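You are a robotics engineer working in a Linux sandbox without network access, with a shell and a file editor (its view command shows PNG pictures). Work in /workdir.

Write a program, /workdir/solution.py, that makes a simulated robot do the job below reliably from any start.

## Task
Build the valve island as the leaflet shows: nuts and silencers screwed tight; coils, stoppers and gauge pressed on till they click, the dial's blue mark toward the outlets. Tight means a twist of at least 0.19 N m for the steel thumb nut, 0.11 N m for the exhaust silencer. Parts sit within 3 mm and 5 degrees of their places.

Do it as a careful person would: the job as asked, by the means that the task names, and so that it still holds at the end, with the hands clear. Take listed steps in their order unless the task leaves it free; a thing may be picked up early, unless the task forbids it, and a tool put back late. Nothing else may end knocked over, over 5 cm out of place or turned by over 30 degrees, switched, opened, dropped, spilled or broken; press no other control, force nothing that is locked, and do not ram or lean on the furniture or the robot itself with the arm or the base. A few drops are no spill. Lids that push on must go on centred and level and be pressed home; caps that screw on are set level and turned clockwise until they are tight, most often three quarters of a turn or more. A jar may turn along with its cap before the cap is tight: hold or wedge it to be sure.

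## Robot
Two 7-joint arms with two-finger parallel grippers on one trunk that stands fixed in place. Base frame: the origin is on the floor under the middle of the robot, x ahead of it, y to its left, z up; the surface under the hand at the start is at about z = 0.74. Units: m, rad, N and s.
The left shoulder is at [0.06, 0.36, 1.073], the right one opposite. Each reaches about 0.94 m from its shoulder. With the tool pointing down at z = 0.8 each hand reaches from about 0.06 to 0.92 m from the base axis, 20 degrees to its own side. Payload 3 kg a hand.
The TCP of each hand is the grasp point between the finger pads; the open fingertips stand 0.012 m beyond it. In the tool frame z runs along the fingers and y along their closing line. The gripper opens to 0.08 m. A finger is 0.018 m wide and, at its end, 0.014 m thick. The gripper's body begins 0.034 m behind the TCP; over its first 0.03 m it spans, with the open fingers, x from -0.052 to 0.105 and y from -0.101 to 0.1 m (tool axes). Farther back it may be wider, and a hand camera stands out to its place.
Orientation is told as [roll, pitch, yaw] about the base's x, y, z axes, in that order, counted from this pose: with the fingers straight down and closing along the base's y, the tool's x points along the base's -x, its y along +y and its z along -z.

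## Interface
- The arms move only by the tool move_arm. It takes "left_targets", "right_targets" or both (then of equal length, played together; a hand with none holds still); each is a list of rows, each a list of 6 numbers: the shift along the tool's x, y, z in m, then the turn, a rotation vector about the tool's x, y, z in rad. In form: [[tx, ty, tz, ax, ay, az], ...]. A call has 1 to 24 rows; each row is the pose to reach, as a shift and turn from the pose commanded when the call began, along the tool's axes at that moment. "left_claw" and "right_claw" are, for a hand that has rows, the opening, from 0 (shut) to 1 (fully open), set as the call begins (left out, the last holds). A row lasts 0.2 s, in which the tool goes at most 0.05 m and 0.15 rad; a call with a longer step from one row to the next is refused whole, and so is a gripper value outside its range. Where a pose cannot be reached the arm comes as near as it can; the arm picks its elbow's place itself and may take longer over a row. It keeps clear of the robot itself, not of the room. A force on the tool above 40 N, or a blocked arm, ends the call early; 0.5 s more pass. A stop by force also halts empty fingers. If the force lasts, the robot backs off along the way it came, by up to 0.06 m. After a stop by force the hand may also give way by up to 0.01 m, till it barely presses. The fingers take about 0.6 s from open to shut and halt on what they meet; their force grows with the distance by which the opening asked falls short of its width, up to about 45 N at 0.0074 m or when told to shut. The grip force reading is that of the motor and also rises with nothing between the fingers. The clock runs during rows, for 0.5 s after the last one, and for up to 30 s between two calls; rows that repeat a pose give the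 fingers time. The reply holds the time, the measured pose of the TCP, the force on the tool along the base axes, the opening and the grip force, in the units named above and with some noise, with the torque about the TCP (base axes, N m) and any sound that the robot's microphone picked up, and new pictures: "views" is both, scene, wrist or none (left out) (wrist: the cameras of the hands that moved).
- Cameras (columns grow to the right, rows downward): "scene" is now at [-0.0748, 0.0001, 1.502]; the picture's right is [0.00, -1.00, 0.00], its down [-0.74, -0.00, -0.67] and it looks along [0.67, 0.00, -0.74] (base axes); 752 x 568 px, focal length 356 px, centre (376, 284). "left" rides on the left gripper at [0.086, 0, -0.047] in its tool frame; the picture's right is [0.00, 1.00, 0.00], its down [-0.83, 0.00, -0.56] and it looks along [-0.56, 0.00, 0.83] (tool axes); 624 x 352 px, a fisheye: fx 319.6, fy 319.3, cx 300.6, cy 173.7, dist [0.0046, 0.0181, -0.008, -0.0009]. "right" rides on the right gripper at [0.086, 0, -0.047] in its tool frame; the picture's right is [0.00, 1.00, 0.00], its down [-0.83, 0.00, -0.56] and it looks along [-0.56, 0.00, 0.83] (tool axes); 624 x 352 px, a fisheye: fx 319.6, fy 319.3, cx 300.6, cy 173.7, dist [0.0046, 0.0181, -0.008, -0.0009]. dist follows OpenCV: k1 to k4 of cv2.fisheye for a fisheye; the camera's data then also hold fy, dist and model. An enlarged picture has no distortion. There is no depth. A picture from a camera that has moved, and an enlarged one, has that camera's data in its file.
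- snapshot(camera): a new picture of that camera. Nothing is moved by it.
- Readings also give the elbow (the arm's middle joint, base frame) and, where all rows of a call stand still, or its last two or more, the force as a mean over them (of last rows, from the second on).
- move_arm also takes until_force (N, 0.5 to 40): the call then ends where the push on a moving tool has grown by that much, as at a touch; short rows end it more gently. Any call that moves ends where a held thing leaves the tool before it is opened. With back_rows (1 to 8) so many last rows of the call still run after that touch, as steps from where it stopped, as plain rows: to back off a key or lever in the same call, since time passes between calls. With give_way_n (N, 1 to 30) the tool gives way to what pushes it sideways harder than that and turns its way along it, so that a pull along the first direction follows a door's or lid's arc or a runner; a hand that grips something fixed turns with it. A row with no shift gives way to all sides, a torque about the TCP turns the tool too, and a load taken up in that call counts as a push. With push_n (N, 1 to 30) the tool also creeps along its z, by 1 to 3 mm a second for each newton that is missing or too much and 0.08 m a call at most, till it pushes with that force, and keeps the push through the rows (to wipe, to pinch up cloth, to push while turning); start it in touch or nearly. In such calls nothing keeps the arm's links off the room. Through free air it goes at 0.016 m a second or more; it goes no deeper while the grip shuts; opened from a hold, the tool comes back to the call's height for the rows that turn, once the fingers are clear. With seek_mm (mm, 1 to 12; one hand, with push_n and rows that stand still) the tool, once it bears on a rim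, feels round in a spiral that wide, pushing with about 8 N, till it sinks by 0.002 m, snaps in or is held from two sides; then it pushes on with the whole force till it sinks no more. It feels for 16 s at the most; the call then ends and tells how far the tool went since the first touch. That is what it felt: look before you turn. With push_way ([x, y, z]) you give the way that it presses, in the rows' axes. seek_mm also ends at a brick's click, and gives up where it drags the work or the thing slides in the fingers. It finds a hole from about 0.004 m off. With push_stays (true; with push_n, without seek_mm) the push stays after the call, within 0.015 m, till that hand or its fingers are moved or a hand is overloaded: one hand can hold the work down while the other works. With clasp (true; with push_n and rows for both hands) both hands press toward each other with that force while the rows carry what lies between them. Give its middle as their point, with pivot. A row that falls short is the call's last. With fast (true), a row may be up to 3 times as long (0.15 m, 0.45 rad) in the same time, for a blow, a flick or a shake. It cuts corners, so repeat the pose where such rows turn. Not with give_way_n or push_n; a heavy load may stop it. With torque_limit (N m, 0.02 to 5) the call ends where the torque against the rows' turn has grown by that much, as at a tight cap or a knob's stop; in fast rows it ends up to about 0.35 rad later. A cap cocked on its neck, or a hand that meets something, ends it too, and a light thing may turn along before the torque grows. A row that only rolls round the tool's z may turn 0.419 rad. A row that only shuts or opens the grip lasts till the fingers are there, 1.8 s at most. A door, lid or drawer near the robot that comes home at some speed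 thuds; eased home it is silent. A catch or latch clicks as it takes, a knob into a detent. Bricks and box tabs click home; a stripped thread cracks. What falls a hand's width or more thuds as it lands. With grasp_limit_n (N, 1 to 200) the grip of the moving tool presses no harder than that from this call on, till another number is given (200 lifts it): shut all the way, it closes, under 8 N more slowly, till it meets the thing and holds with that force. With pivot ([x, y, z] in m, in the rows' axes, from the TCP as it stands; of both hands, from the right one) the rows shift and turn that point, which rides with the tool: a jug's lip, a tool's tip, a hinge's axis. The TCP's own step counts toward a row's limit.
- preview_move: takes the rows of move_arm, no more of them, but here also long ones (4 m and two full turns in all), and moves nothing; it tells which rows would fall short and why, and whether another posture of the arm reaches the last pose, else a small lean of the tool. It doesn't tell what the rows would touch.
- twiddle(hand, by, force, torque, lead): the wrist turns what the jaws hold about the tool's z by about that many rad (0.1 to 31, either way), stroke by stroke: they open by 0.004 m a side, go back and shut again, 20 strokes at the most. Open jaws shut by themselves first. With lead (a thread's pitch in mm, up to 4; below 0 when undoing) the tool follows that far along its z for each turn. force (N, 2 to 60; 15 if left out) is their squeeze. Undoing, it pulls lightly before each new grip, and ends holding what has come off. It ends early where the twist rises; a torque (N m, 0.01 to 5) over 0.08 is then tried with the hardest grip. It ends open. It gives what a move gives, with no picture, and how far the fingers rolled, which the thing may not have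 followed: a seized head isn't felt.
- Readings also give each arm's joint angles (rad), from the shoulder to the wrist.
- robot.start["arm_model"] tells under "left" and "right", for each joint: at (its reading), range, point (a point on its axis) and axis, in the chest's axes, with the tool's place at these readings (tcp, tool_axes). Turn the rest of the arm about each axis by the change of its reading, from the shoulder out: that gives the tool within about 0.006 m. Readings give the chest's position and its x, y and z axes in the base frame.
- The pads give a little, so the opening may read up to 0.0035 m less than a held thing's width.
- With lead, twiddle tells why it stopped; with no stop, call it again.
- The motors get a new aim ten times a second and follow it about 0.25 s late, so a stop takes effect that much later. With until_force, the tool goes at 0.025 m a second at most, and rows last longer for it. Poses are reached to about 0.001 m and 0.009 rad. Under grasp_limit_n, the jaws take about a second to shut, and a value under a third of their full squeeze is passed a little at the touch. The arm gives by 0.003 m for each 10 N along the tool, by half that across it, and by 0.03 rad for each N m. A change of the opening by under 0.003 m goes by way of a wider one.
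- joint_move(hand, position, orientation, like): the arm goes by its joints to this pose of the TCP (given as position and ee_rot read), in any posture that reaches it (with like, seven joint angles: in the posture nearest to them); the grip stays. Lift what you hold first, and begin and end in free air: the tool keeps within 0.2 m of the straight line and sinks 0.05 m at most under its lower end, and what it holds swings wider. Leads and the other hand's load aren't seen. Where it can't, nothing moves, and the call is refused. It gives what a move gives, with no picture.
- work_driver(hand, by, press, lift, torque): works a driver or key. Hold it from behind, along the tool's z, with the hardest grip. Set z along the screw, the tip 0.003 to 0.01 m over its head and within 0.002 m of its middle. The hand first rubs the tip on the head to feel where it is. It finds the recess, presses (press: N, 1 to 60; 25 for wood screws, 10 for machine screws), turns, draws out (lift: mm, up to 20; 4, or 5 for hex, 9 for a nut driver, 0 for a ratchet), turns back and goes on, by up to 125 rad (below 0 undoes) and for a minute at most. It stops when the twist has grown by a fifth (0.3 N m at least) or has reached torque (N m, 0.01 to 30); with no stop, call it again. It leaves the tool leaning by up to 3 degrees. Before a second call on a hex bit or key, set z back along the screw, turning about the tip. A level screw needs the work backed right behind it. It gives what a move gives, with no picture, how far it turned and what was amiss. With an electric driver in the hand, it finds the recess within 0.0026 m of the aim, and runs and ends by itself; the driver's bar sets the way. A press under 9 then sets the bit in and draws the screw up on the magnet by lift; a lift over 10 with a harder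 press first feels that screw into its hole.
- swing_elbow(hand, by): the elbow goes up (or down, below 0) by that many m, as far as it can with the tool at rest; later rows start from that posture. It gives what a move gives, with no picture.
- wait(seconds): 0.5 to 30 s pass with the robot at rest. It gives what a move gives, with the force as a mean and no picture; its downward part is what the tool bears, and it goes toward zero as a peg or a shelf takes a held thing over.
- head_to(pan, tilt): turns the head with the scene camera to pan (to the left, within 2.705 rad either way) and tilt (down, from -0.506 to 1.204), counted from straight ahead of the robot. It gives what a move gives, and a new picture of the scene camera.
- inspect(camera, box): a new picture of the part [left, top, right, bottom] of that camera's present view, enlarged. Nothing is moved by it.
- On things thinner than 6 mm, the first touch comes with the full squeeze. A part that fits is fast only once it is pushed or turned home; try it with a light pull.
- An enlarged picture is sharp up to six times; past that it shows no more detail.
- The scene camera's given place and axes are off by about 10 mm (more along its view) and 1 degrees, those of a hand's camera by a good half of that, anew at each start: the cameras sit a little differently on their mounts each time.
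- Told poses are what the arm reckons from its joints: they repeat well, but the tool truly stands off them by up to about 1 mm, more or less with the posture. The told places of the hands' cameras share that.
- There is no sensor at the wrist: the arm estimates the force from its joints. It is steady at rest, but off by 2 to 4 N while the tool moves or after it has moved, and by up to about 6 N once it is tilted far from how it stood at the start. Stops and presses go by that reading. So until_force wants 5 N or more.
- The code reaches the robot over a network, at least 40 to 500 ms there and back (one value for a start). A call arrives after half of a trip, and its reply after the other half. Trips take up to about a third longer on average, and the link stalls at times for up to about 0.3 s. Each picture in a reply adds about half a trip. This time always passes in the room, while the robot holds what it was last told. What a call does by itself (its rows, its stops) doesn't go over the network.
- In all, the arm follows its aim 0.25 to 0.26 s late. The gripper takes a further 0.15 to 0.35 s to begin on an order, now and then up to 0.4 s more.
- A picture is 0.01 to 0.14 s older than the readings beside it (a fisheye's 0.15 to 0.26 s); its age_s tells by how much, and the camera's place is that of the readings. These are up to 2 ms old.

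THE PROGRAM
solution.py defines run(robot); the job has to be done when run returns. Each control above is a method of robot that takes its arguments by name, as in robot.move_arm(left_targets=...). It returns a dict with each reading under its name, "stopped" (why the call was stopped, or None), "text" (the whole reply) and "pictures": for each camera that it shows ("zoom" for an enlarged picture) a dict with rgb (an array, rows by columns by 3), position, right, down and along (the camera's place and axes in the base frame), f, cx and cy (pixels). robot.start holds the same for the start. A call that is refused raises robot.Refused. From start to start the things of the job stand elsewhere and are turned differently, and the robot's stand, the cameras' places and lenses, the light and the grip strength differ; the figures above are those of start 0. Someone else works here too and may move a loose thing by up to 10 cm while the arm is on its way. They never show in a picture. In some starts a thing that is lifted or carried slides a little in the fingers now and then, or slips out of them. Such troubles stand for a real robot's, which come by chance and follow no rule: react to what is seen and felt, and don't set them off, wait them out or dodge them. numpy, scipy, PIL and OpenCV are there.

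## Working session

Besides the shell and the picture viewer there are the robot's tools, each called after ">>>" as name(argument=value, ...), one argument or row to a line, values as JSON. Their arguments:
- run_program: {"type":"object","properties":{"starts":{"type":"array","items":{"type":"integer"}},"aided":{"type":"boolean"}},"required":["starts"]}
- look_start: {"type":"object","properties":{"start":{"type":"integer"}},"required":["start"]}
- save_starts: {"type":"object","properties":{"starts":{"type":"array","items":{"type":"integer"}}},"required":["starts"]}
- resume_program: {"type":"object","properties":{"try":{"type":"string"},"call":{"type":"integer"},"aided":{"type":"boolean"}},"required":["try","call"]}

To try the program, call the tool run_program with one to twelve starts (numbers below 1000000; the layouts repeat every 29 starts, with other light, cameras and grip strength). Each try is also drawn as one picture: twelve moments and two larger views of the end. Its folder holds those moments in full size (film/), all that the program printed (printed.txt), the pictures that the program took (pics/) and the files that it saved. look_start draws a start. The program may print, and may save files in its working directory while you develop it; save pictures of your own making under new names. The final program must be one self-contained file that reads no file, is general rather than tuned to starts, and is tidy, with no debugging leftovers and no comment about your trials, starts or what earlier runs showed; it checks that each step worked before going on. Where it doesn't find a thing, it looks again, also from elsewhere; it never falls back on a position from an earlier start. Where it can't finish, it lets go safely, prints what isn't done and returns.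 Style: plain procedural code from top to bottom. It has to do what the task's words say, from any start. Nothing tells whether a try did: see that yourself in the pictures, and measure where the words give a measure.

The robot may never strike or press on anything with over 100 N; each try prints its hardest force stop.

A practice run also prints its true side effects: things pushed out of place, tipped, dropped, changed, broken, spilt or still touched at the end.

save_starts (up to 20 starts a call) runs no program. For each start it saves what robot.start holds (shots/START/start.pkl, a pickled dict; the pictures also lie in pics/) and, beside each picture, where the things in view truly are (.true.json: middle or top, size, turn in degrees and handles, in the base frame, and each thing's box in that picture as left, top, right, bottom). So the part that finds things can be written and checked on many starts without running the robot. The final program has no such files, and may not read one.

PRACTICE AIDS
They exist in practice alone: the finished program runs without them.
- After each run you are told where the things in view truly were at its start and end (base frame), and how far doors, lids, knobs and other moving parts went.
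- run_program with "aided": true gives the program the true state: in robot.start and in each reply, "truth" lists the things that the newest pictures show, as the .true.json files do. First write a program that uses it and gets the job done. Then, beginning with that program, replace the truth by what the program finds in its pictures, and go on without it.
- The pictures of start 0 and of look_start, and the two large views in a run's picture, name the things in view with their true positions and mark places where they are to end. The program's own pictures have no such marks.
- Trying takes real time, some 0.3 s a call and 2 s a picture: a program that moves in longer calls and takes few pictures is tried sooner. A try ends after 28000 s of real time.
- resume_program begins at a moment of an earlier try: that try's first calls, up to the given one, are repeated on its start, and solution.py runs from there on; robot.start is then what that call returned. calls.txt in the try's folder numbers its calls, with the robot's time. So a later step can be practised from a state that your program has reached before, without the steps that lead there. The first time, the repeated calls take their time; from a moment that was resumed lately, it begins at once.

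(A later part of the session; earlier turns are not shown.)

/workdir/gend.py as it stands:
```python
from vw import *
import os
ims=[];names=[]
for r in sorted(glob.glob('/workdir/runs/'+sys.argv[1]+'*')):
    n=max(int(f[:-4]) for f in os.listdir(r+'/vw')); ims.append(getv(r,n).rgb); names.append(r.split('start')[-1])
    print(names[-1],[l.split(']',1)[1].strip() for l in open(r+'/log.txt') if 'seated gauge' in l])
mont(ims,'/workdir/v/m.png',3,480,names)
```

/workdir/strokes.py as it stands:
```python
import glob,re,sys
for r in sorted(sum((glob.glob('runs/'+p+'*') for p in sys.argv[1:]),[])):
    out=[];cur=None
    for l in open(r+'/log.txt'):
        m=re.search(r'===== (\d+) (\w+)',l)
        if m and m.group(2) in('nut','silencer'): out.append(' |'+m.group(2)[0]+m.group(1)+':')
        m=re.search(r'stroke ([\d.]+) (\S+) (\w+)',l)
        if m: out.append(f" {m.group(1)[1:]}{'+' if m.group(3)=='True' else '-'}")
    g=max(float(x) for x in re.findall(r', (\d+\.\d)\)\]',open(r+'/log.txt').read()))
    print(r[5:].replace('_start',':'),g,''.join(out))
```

```bash
cd /workdir; ls runs | tail -20; grep EXP runs/020_start4[24]/log.txt; grep -c "heard: pop" runs/020_*/log.txt
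```

```text
017_start16
017_start3
017_start4
017_start5
017_start7
017_start9
018_start11
018_start13
018_start14
018_start15
018_start17
018_start18
019_start4
019_start9
020_start31
020_start41
020_start42
020_start43
020_start44
020_start47
runs/020_start42/log.txt:[609 v99 1449s r2190 c258] EXP done 7
runs/020_start42/log.txt:[613 v99 1461s r2203 c259] EXP side stopper 5 False 6.9 6
runs/020_start42/log.txt:[615 v99 1464s r2208 c259] EXP up 6
runs/020_start42/log.txt:[616 v100 1464s r2214 c260] EXP pushed 6
runs/020_start42/log.txt:[637 v103 1504s r2268 c267] EXP secured 7
runs/020_start42/log.txt:[686 v110 1598s r2396 c287] EXP all pressed 7
runs/020_start44/log.txt:[758 v152 1799s r2898 c532] EXP done 7
runs/020_start44/log.txt:[762 v152 1811s r2908 c533] EXP side stopper 5 True 5.0 6
runs/020_start44/log.txt:[764 v152 1814s r2910 c533] EXP up 6
runs/020_start44/log.txt:[765 v153 1814s r2913 c534] EXP pushed 6
runs/020_start44/log.txt:[786 v156 1852s r2953 c541] EXP secured 7
runs/020_start44/log.txt:[835 v163 1937s r3055 c558] EXP all pressed 7
runs/020_start31/log.txt:0
runs/020_start41/log.txt:0
runs/020_start42/log.txt:1
runs/020_start43/log.txt:0
runs/020_start44/log.txt:1
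runs/020_start47/log.txt:0
```

```bash
cd /workdir; python3 strokes.py 020; python3 gend.py 020; for r in runs/020_*; do echo == $r; cat $r/printed.txt | cut -c1-200 | tail -15; done
```

```text
020:31 24.6  |n5: |n6: .45+ .3+ |n7: .45- .3+ .25+ |n8: .45+ .3+ |s9: .2+ .2+ |s10: .2+ .2+
020:41 26.7  |n5: |n6: .45- .3+ .25+ |n7: .45- .3+ .25+ |n8: .45- .3+ .25- .2+ |s9: .2+ .2+ |s10: .2+ .2+
020:42 40.6  |n5: |n6: .45- .3+ .25+ |n7: .45- .3+ .25+ |n8: .45+ .3- .25- .2+ |s9: .2+ .2+ |s10: .2+ .2+
020:43 24.8  |n5: |n6: .45+ .3+ |n7: .45- .3+ .25+ |n8: .45+ .3+ |s9: .2+ .2+ |s10: .2+ .2+
020:44 35.8  |n5: |n6: .45+ .3+ |n7: .45+ .3+ |n8: .45+ .3+ |s9: .2+ .2+ |s10: .2+ .2+
020:47 28.8  |n5: |n6: .45+ .3+ |n7: .45- .3+ .25+ |n8: .45- .3- .25+ .2+ |s9: .2+ .2+ |s10: .2+ .2+
31 ['seated gauge 1.18 -0.5 [ 0.08 -0.71 -0.7   0.4   0.09 -0.15]']
41 ['seated gauge 1.17 -0.7 [-0.12 -0.52 -0.63  0.42  0.02  0.63]']
42 ['seated gauge 1.05 0.0 [-0.16  0.63 -0.44 -0.26 -0.01 -0.22]', 'seated gauge 1.04 0.0 [ 0.04  0.03 -0.3   0.05  0.16 -0.77]', 'seated gauge 1.05 0.0 [ 0.1   0.03 -0.34  0.03  0.17 -0.65]']
43 ['seated gauge 1.17 -0.4 [ 0.19 -0.4  -0.56  0.26  0.08  0.42]']
44 ['seated gauge 1.18 -0.2 [ 0.03 -0.35 -0.48  0.4   0.05 -0.13]', 'seated gauge 1.03 0.0 [-0.42 -0.   -0.4   0.07 -0.17  0.05]', 'seated gauge 1.01 0.0 [-0.41  0.08 -0.4  -0.01 -0.16  0.23]']
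47 ['seated gauge 1.21 0.8 [-0.13 -0.57 -0.31  0.33  0.07 -0.2 ]']
== runs/020_start31
Trouble: the coil is not where it was a moment ago.
The valve island is built.
== runs/020_start41
Trouble: the bar is not where it was a moment ago.
The valve island is built.
== runs/020_start42
Trouble: the head camera does not show the mats and the leaflet.
The valve island is built.
== runs/020_start43
Trouble: the valve has left the fingers.
The valve island is built.
== runs/020_start44
Trouble: the head camera does not show the mats and the leaflet.
Trouble: the valve has left the fingers.
Trouble: the picture does not show how the nut sits in the fingers.
Trouble: the right hand was stopped in a turn (stopped in row 8 (right hand): the force on the tool passed its limit at 40 N (the readings are from after the stop); the commanded pose is now the measu
Trouble: the picture does not show how the silencer sits in the fingers.
Trouble: the stopper has left the fingers.
Trouble: the stopper is not where it was a moment ago.
Trouble: the stopper met no ground where it was to be set down.
The valve island is built.
== runs/020_start47
The valve island is built.
```

View /workdir/v/m.png

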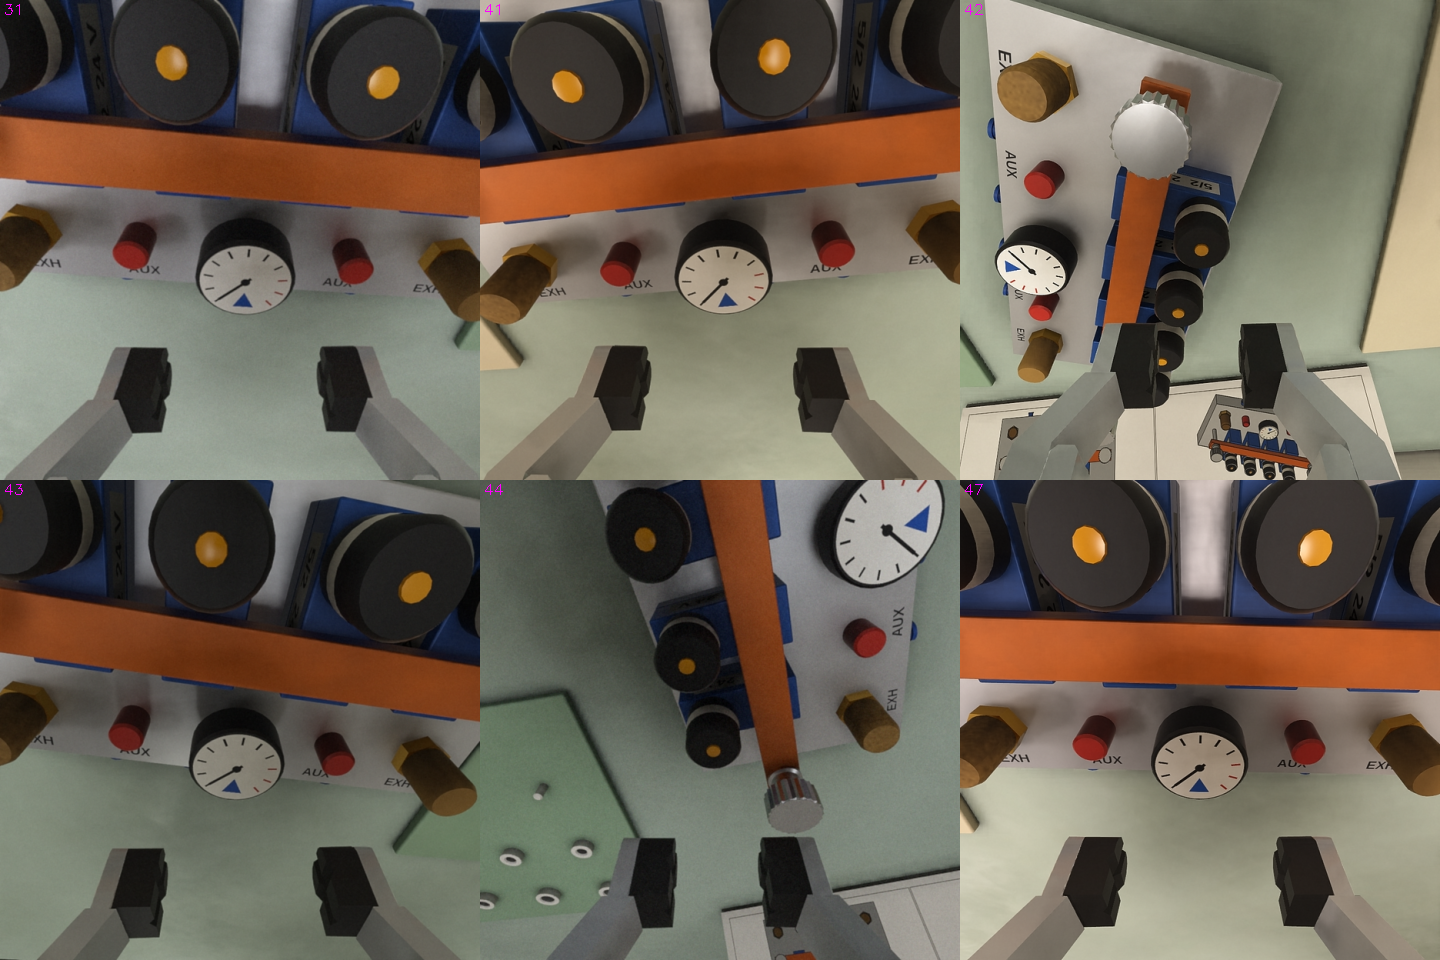

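```bash
cd /workdir; grep -n "Trouble" runs/020_start44/log.txt | cut -c1-200; grep -n "Trouble" runs/020_start4[123]/log.txt runs/020_start31/log.txt| cut -c1-200
```

```text
(no output)
```

```bash
cd /workdir; cat lg.py; grep -n -i "fingers\|no ground\|stopped in a turn\|moment ago" runs/020_start44/log.txt | cut -c1-220 | head -30; wc -l src/*.py
```

```text
import sys,re,glob
# python3 lg.py RUN from_step to_step [regex to keep] [width]
r=sorted(glob.glob('/workdir/runs/'+sys.argv[1]))[0]; a,b=int(sys.argv[2]),int(sys.argv[3]); keep=sys.argv[4] if len(sys.argv)>4 else '.'; W=int(sys.argv[5]) if len(sys.argv)>5 else 140
step=-1
for l in open(r+'/log.txt'):
    m=re.search(r'===== (\d+)',l)
    if m: step=int(m.group(1))
    l=re.sub(r'"\w+ joints allow[^"]*",? ?','',l); l=re.sub(r' \d+s r\d+ c\d+\]',']',l) if not m else l
    l=re.sub(r'stopped in row \d+ \(\w+ hand\): the |on the tool changed by as much as was asked|grew by the amount asked[^\']*|move_arm','',l); l=re.sub(r' +',' ',l).strip()
    if l.endswith('> []'): continue
    if a<=step<=b and (m or re.search(keep,l)): print(l[:W])
64:[65 v23 163s r377 c79] TROUBLE the valve has left the fingers 
202:[154 v46 387s r751 c162] TROUBLE the picture does not show how the nut sits in the fingers 
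321:[305 v66 756s r1331 c243] TROUBLE the right hand was stopped in a turn (stopped in row 8 (right hand): the force on the tool passed its limit at 40 N (the readings are from after the stop); the commanded pose is now 
401:[415 v81 990s r1685 c296] TROUBLE the picture does not show how the silencer sits in the fingers 
590:[588 v110 1366s r2264 c388] TROUBLE the stopper has left the fingers 
602:[600 v116 1401s r2326 c407] TROUBLE the stopper is not where it was a moment ago 
650:[638 v127 1509s r2493 c446] TROUBLE the stopper met no ground where it was to be set down 
   125 src/a_base.py
   231 src/b_models.py
   542 src/c_vision.py
   398 src/d_arm.py
   216 src/e_look.py
   289 src/f_plan.py
   296 src/g_act.py
   196 src/h_job.py
  2293 total
```

```bash
cd /workdir; sed -n '190,215p;305,335p' runs/020_start44/log.txt | cut -c1-230
```

```text
[148 v45 373s r733 c160] locate nut [0.6748, -0.1434, 0.7524] 0:0.99/0.69/1.81 0:0.99/0.68/1.80 1:0.99/0.72/1.72 79:0.76/0.26/0.95
[148 v45 373s r733 c160]   last view 0.98 0.63
[148 v45 373s r733 c160] change [ 0.43  0.24  0.42 -0.    0.   -0.  ]
[148 v45 373s r733 c160] plan nut right fit 0.52 [0.6746, -0.1438, 0.752] [   0.      0.    -18.2    -0.     -0.   -140.67]
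[149 v45 377s r735 c160]    > move_arm [([0.1, 0.0, -1.0], 0.05, 0.0)]
[150 v45 380s r737 c160]    > move_arm [([0.1, 0.5, -0.4], 0.07, 0.0)]
[151 v45 381s r738 c160] shut nut 0.0253
[152 v45 383s r741 c160] led 0.12 True True
[154 v46 387s r748 c161] manifold right 0.81 [-0.03  0.13  0.67 -0.18 -0.06 -0.4 ]
[154 v46 387s r750 c161]   slid? 0.26 0.34 [ 0.45 -0.27 -1.79 -0.    0.64  0.  ]
[154 v46 387s r750 c162]   slid? 0.26 0.37 [-6.45 -0.28  2.91 -0.    6.28  0.  ]
[154 v46 387s r750 c162] hold 0.26 -0.04 [-0.12 -0.11 -0.06 -0.   -0.02 -0.  ]
[154 v46 387s r751 c162] TROUBLE the picture does not show how the nut sits in the fingers 
[154 v46 387s r756 c163] led 0.27 True True
[156 v47 394s r767 c164]   slid? 0.63 0.72 [-1.56 -0.21 -0.15  0.01 -1.28  0.  ]
[156 v47 394s r768 c164]   slid? 0.63 0.29 [ -2.38  -0.11  -5.6    0.   -23.46   0.  ]
[156 v47 394s r768 c164] hold 0.63 0.48 [-1.05 -0.2  -0.38  0.   -0.24 -0.  ]
[157 v47 398s r771 c164]    > move_arm [([-0.4, -1.1, -1.3], 0.19, 35.4)]
[158 v47 400s r773 c164]    > move_arm ['stopped in row 5 (right hand): the force on the tool changed by as much as was asked', ([-1.3, -1.0, -0.1], 0.11, 34.4)]
[160 v47 403s r776 c164] led 0.21 True True
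[164 v50 406s r782 c165] manifold scene 0.88 [-0.27  0.85  0.    0.   -0.    0.4 ]
[164 v50 406s r791 c170] led 0.06 True True
[166 v51 415s r799 c170] manifold right 0.79 [-0.35 -0.34 -0.47  0.04  0.06 -0.1 ]
[166 v51 415s r872 c213] led 0.34 True True
[168 v52 448s r891 c214] locate nut [0.5603, -0.4623, 0.7525] 0:1.00/1.00/2.11 0:1.00/1.00/2.10 15:0.99/0.69/1.68 180:1.00/0.58/1.54
[168 v52 448s r891 c214]   last view 1.0 1.0
[291 v64 734s r1296 c240]    > move_arm ['stopped in row 13 (right hand): the torque grew by the amount asked; the commanded pose is now the measured one', ([-1.0, -1.4, 0.0], 0.1, 34.7)]
[291 v64 734s r1296 c240] stroke 0.45 0.63 True 24.9
[294 v64 738s r1303 c240]    > move_arm ['stopped in row 4 (right hand): the torque grew by the amount asked; the commanded pose is now the measured one', ([-1.0, -1.4, 0.5], -0.13, 35.3)]
[294 v64 738s r1303 c240] stroke 0.3 0.04 True 25.1
[297 v65 741s r1309 c240] manifold right 0.73 [-0.07 -0.71 -0.28  0.1   0.05 -0.26]
[297 v65 741s r1310 c241] seated nut 0.76 0.0 [-0.24  0.19 -0.18  0.04  0.15 -0.01]
[297 v65 741s r1310 c241] ===== 8 nut [102. -14.  38.]
[297 v65 741s r1311 c242] led 0.21 True True
[299 v66 745s r1316 c242] manifold right 0.7 [-0.19 -0.32 -0.58 -0.01 -0.14  0.09]
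[299 v66 745s r1318 c243] seated nut 1.14 -0.4 [-0.22  0.19  0.4   0.08  0.09  0.01]
[299 v66 745s r1318 c243] led 0.24 True True
[301 v66 749s r1321 c243]    > move_arm [([-0.4, -1.1, -0.5], 0.15, 0.0)]
[302 v66 752s r1322 c243]    > move_arm [([-0.3, -1.0, -0.6], 0.18, 0.0)]
[303 v66 753s r1324 c243] shut nut 0.0251
[303 v66 753s r1325 c243] rolls -1.6 3.4 3.3065263238068257
[305 v66 756s r1331 c243]    > move_arm ['stopped in row 8 (right hand): the force on the tool passed its limit at 40 N (the readings are from after the stop); the commanded pose is now the measured one', ([-0.337, -0.658, -0.143,
[305 v66 756s r1331 c243] TROUBLE the right hand was stopped in a turn (stopped in row 8 (right hand): the force on the tool passed its limit at 40 N (the readings are from after the stop); the commanded pose is now the measured o
[307 v66 760s r1334 c244] led 0.48 True True
[311 v69 763s r1340 c244] manifold scene 0.84 [0.55 1.03 0.   0.   0.   0.03]
[311 v69 763s r1352 c249] led 0.06 True True
[313 v70 773s r1359 c250] manifold right 0.72 [ 0.76  0.2   0.11  0.06 -0.   -0.13]
[313 v70 773s r1393 c275] led 0.01 True True
[315 v71 802s r1408 c276] manifold right 0.68 [-0.52  0.34  0.24 -0.1  -0.07 -0.36]
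[315 v71 802s r1408 c276] seated nut 0.77 0.4 [ 0.06  0.06 -0.24  0.02 -0.01  0.  ]
[315 v71 802s r1409 c277] led 0.02 True True
[317 v71 806s r1411 c277]    > move_arm [([0.6, -0.5, -1.7], 0.03, 0.1)]
[318 v71 809s r1412 c277]    > move_arm [([-0.5, -1.0, -0.9], 0.05, 0.1)]
[319 v71 810s r1414 c277] shut nut 0.0249
[319 v71 810s r1414 c277] rolls -2.6 2.4 -0.4100479566325279
[322 v71 815s r1420 c277]    > move_arm ['stopped in row 4 (right hand): the torque grew by the amount asked; the commanded pose is now the measured one', ([-0.9, -1.1, -2.1], -0.07, 35.0)]
[322 v71 815s r1420 c277] stroke 0.45 0.12 True 24.9
```

```bash
cd /workdir; cat src/g_act.py
```

```text
# ---------------------------------------------------------------- handling

PITCH = 1.25 * MM
TWISTS = {"nut": (0.45, 0.3, 0.25) + (0.2,) * 7, "silencer": (0.2, 0.2) + (0.15,) * 6}


def within_reach(part, plan):
    """Whether the planned posture still reaches a part as it is now seen."""
    goal = part.pose @ plan.grip
    return solve_from(plan.hand, np.array([goal, backed_off(goal)]), np.tile(plan.joints, (2, 1)))[1].all()


def approach(part, plan, seat):
    """Look at a part from close by, plan with what is seen, and bring the hand before it. Gives the plan."""
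    views = []
    for _ in range(5):
        if not views or views[-1].camera != plan.hand:
            distance = 0.3 if part.kind == "bar" else 0.2
            views = [look_down_on(plan.hand, middle_of(part), distance, 0.55 * distance, plan.joints)]
        else:
            travel(plan.hand, backed_off(part.pose @ plan.grip), plan.joints, plan.width + WIDE)
            views = [views[0], photograph(plan.hand, middle_of(part), min(shape(part.kind).radius + 0.025, 0.08))]
        before, spot = part.pose, middle_of(part)
        if len(views) == 1 and length(spot - middle_of(S.manifold)) < 0.2:
            place_manifold(views[0])
        if not locate(part, views):
            if len(views) > 1:
                raise Trouble(f"the {part.kind} is not where it was a moment ago")
            part.pose = before
            if not locate(part, views + [look_aslant(plan.hand, spot)]):
                S.mirages.append((spot, part.kind))
                raise Trouble(f"the {part.kind} is not where it was seen before")
        change = untwist(inverse(before @ plan.grip) @ part.pose @ plan.grip)
        log("change", change / MM_DEG)  # DEV
        if len(views) == 1:
            review(views[0], part)
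        elif length(change[:3]) < 3 * MM and length(change[3:]) < 6 * DEG and within_reach(part, plan):
            return plan
        plan = plan_move(part, seat, plan.hand)
    raise Trouble(f"the pictures of the {part.kind} do not agree")


def close_on(hand, part, grip, width):
    """Move the open hand onto a part and shut it."""
    goal = part.pose @ grip
    glide(hand, goal @ shift(z=-0.028))
    if touch(hand, goal, 10):
        raise Trouble(f"the {hand} hand met something on its way to the {part.kind}")
    set_fingers(hand, 0, force=200)
    log("shut", part.kind, S.width[hand])  # DEV
    if not -4 * MM < S.width[hand] - width < 5 * MM:
        raise Trouble(f"the fingers shut to {S.width[hand] / MM:.0f} mm on the {part.kind}")


def grasp(part, plan):
    """Take hold of a part; the pads centre and square it."""
    hand = plan.hand
    close_on(hand, part, plan.grip, plan.width)
    slip = untwist(inverse(S.tool[hand]) @ part.pose @ plan.grip) * [1, 0, 1, 0, 1, 0]
    S.held[hand] = SimpleNamespace(part=part, pose=twist(slip) @ inverse(plan.grip), width=S.width[hand])


def lift(hand):
    """Raise the held part till it would clear anything that stands on the table."""
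    part = S.held[hand].part
    lowest = moved(part.pose, shape(part.kind).hull)[:, 2].min()
    if lowest < TABLE + 0.1:
        glide(hand, shift(z=max(TABLE + 0.06 - lowest, 0.03)) @ S.aim[hand], speed=0.015)


def check_hold(hand, view):
    """See how the part sits in the fingers. Tells whether the view shows that."""
    held, tool = S.held[hand], S.tool[hand]
    part = held.part
    maps = [clues(view, [part])]
    found = refine(part, [view], (0.7, 0.4, 0.4, 0.1, 0.4, 0.1), (1.5, 1), axes=tool)
    crowd = tool @ twist(S.random.normal(size=(3000, 6)) * [4, 0, 5, 0, 12, 0] * MM_DEG) @ held.pose
    guess = climb(part.kind, crowd, np.zeros(6), [view], maps, rounds=1).pose
    for start in (part.pose, guess):
        slid = Thing(part.kind, start)
        better = refine(slid, [view], (3, 0.3, 3, 0.1, 8, 0.1), (3, 2, 1), axes=tool, without=[part])
        log("  slid?", round(found, 2), round(better, 2), untwist(inverse(tool) @ slid.pose @ inverse(held.pose)) / MM_DEG)  # DEV
        if better > found + 0.12:
            part.pose, found = slid.pose, better
    if part.kind == "gauge":
        part.pose = part.pose @ turn(z=mark_angle(part, [view]) or 0)
    log("hold", round(found, 2), round(share_of(part, [view], maps), 2), untwist(inverse(tool) @ part.pose @ inverse(held.pose)) / MM_DEG)  # DEV
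    held.pose = inverse(tool) @ part.pose
    return found > 0.3 or share_of(part, [view], maps) > 0.3


def carry_over(hand, target, joints):
    """Bring the held part over a target pose, and take a picture of both."""
    travel(hand, hovering(target @ inverse(S.held[hand].pose)), joints)
    return photograph(hand, target[:3, 3] + 0.035 * UP, 0.085)


def check_room(hand, target):
    """Make sure that the hand, as it now holds the part, has room where it is to put it."""
    held = S.held[hand]
    chart(without=[held.part])
    if not clearance((target @ inverse(held.pose))[None], hand_points(S.width[hand] + NARROW / 2, S.width[hand]))[0]:
        raise Trouble(f"as the {held.part.kind} sits in the fingers, the hand has no room to put it down")


def let_go(hand, slack):
    """Open the fingers a little and draw the hand back."""
    S.held[hand] = None
    set_fingers(hand, S.width[hand] + slack + MM, rows=3)
    if follow(hand, backed_off(S.aim[hand])[None], 0.02)["stopped"]:
        raise Trouble(f"the {hand} hand was stopped as it drew back")


def set_down(hand, plan):
    """Stand or lay the held part on the planned spot."""
    held = S.held[hand]
    check_hold(hand, carry_over(hand, plan.spot, plan.end_joints))
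    check_room(hand, plan.spot)
    goal = plan.spot @ inverse(held.pose)
    glide(hand, shift(z=10 * MM) @ goal, speed=0.02)
    if not touch(hand, shift(z=-10 * MM) @ goal, 5):
        raise Trouble(f"the {held.part.kind} met no ground where it was to be set down")
    let_go(hand, WIDE)


def push_away(part, plan):
    """Push a part along the ground with the shut fingertips."""
    hand, start = plan.hand, part.pose @ plan.grip
    set_fingers(hand, 0, force=15)
    glide(hand, start, speed=0.005)
    touch(hand, frame(plan.push) @ start, 7)
    follow(hand, frame(-4 * MM * unit(plan.push)) @ S.aim[hand] @ shift(z=[0, -STANDOFF]), 0.02)
    part.pose = shift(*(S.tool[hand][:2, 3] - backed_off(start)[:2, 3])) @ part.pose


def off_seat(part, seat):
    """How far a part is from its seat: sideways, upward, in tilt and in the turn that matters for it."""
    off = inverse(S.manifold.pose @ seat) @ part.pose
    spin = {"valve": heading(off), "gauge": heading(off), "bar": wrapped(2 * heading(off)) / 2}.get(part.kind, 0)
    return SimpleNamespace(aside=length(off[:2, 3]), height=off[2, 3], tilt=tilt(off), spin=abs(spin))


def in_seat(part, seat, play):
    """Whether a part stands straight in its seat, no more than this play above where it comes to rest."""
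    off = off_seat(part, seat)
    return off.aside < 2 * MM and off.height < PARTS[part.kind].rest * MM + play and max(off.tilt, off.spin) < 4 * DEG


def line_up(hand, plan):
    """Bring the held part just over its seat."""
    held = S.held[hand]
    lift(hand)
    view = carry_over(hand, S.manifold.pose @ plan.seat, plan.end_joints)
    if not place_manifold(view):
        raise Trouble("the manifold is not where it was seen before")
    if not check_hold(hand, view):
        raise Trouble(f"the picture does not show how the {held.part.kind} sits in the fingers")
    check_room(hand, S.manifold.pose @ plan.seat)
    if held.part.kind in SCREWS and tilt(held.pose @ DOWN) > 4 * DEG:
        raise Trouble(f"the {held.part.kind} sits askew in the fingers")
    for over, speed in ((14, 0.02), (4, 0.005)):
        height = (PARTS[held.part.kind].entry + over) * MM
        glide(hand, S.manifold.pose @ plan.seat @ shift(z=height) @ inverse(held.pose), speed)


def push_home(hand, seat):
    """Press the held part down into its seat. Tells whether it is home: a clip must click, or else stand a pull."""
    part, latched = S.held[hand].part, S.latched

    def gap():
        log("  at", untwist(inverse(S.manifold.pose @ seat) @ part.pose) / MM_DEG, S.latched - latched)  # DEV
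        return 0 if S.latched > latched else off_seat(part, seat).height - PARTS[part.kind].rest * MM

    touch(hand, shift(z=-gap() - 5 * MM) @ S.aim[hand], 6)
    if gap() > 2 * MM:
        touch(hand, shift(z=-gap() - 6 * MM) @ S.aim[hand], 10)
    if gap() > 2.5 * MM:
        play_rows(hand, np.tile(S.aim[hand], (2, 1, 1)), push_n=12, push_way=(-S.aim[hand][2, :3]).tolist(), seek_mm=4)
    if gap() > 3.2 * MM or part.kind not in CLIPS:
        return gap() < 3.2 * MM
    touch(hand, shift(z=-8 * MM) @ S.aim[hand], 8 if S.latched > latched else 18)
    if S.latched > latched:
        return True
    return gap() < 2 * MM and touch(hand, shift(z=5 * MM) @ S.aim[hand], 5) and S.latched == latched


def find_in_seat(part, seat, views):
    """Fit a part to views of its seat, trying each height at which it may stand. Tells whether it is there."""
    expected, maps, best = off_seat(part, seat).height, [clues(view, [part]) for view in views], None
    for height in [expected] + list(np.arange(0, 9, 2) * MM):
        trial = Thing(part.kind, S.manifold.pose @ seat @ shift(z=height))
        edges = refine(trial, views, (0.5, 0.5, 1.5, 0.4, 0.4, 1), (2, 1.2, 1), without=[part])
        worth = edges + max(share_of(trial, views, maps), 0) / 2 - 8 * abs(off_seat(trial, seat).height - expected)
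        if best is None or worth > best:
            part.pose, best = trial.pose, worth
        if best > 0.8:
            break
    if part.kind == "gauge":
        part.pose = part.pose @ turn(z=mark_angle(part, views) or 0)
    log("seated", part.kind, round(best, 2), round(expected / MM, 1), untwist(inverse(S.manifold.pose @ seat) @ part.pose) / MM_DEG)  # DEV
    return best > 0.5 and in_seat(part, seat, 2 * MM)


def check_seated(hand, part, seat):
    """Look at a part that was let go in its seat, in doubt from other sides too, and count it as fitted."""
    height = off_seat(part, seat).height
    part.seat, part.pose = None, S.manifold.pose @ seat @ shift(z=height)
    for attempt in range(3):
        view = look_aslant(hand, middle_of(part)) if attempt else photograph(hand, middle_of(part), 0.08)
        place_manifold(view)
        part.pose = S.manifold.pose @ seat @ shift(z=height)
        if find_in_seat(part, seat, [view]):
            part.seat = seat @ shift(z=off_seat(part, seat).height * (part.kind in SCREWS))
            return follow_manifold()
    raise Trouble(f"the pictures do not show the {part.kind} in its seat")


def visit(part, seat, plan):
    """Bring the hand before a fitted part, and make sure by a picture that it is in its seat."""
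    opening = max(plan.width + NARROW, 0.025)
    travel(plan.hand, backed_off(part.pose @ plan.grip), plan.joints, opening)
    check_seated(plan.hand, part, seat)
    travel(plan.hand, backed_off(part.pose @ plan.grip), plan.joints, opening)


def press_on(part, seat):
    """Press a fitted clip home with the shut fingertips."""
    plan, latched = plan_pressing(part), S.latched
    visit(part, seat, plan)
    set_fingers(plan.hand, 0, force=15)
    goal = part.pose @ plan.grip
    glide(plan.hand, shift(z=8 * MM) @ goal, speed=0.01)
    touched = touch(plan.hand, shift(z=-8 * MM) @ goal, 8)
    lead(plan.hand, backed_off(goal)[None])
    if S.latched < latched or not touched:
        raise Trouble(f"the {part.kind} could not be pressed home")


def roll_range(hand, part, centre):
    """How far the hand, with open fingers, can roll back and on about a screw."""
    chart(without=[part])
    rolls = np.arange(-48, 49) * 0.1
    wrist = S.joints[hand][6] + rolls * wrist_sense(hand)
    low, high = joint_room(hand)
    margin = clearance(shift(z=-MM) @ centre @ turn(z=rolls), hand_points(S.width[hand] + NARROW + MM, S.width[hand]))
    blocked = rolls[(margin < 2) | (wrist < low[6] + 0.2) | (wrist > high[6] - 0.2) | (abs(rolls) > 4.75)]
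    return blocked[blocked < 0].max() + 0.1, blocked[blocked > 0].min() - 0.1


def wrist_sense(hand):
    """1 if the last joint counts as the tool rolls about its z, else -1."""
    return np.sign(S.arm_model[hand].axis[6] @ S.arm_model[hand].tool_axes[2])


def roll_tool(hand, centre, start, end, step, **options):
    """Roll the tool about its axis. Gives the angle that it has reached and whether the twist stopped it."""
    end = np.clip(end, start - 19 * step, start + 19 * step)
    angles = np.linspace(start, end, int(abs(end - start) / step) + 2)
    waiting, wrist = [start] * (2 if "opening" in options else 0), S.joints[hand][6]
    stop = play_rows(hand, centre @ turn(z=np.r_[waiting, angles]), **options)["stopped"] or ""
    if stop and "torque" not in stop:
        raise Trouble(f"the {hand} hand was stopped in a turn ({stop})")
    roughly = start + (S.joints[hand][6] - wrist) * wrist_sense(hand)
    return roughly + heading(inverse(centre @ turn(z=roughly)) @ S.aim[hand]), bool(stop)


def turn_screw(hand, part, seat, angle, twists=()):
    """Turn a gripped screw clockwise in strokes. Tells whether it has twice stood a twist.

    It is run down by the angle with a light grip, which slips once it is seated. Then the hardest grip
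    tries the twists, each from a new hold, as a twist only counts from where a stroke begins.
    """
    centre, opening, now = S.aim[hand], S.width[hand] + NARROW + MM, 0.0
    first, last = roll_range(hand, part, shift(z=-off_seat(part, seat).height) @ centre)
    log("rolls", first, last, angle)  # DEV
    if last - first < 0.5:
        return False
    while angle > 0.1:
        if last - now < 0.35:
            now, _ = roll_tool(hand, centre, now, first, 0.41, opening=opening)
        set_fingers(hand, 0, force=15)
        stroke = min(last - now, angle, 7)
        centre = centre @ shift(z=PITCH * stroke / (2 * np.pi))
        now, _ = roll_tool(hand, centre, now, now + stroke, 0.41)
        angle -= stroke
    stood = 0
    for torque in twists:
        now, _ = roll_tool(hand, centre, now, np.clip(now - 0.4, first, max(first, last - 1.2)), 0.41, opening=opening)
        set_fingers(hand, 0, force=200)
        start = now  # DEV
        now, stopped = roll_tool(hand, centre, now, min(last, now + 1.1), 0.06, torque_limit=torque)
        log("stroke", torque, round(now - start, 2), stopped, round(S.width[hand] / MM, 1))  # DEV
        stood += stopped
        if stood == 2:
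            return True
    return False
```

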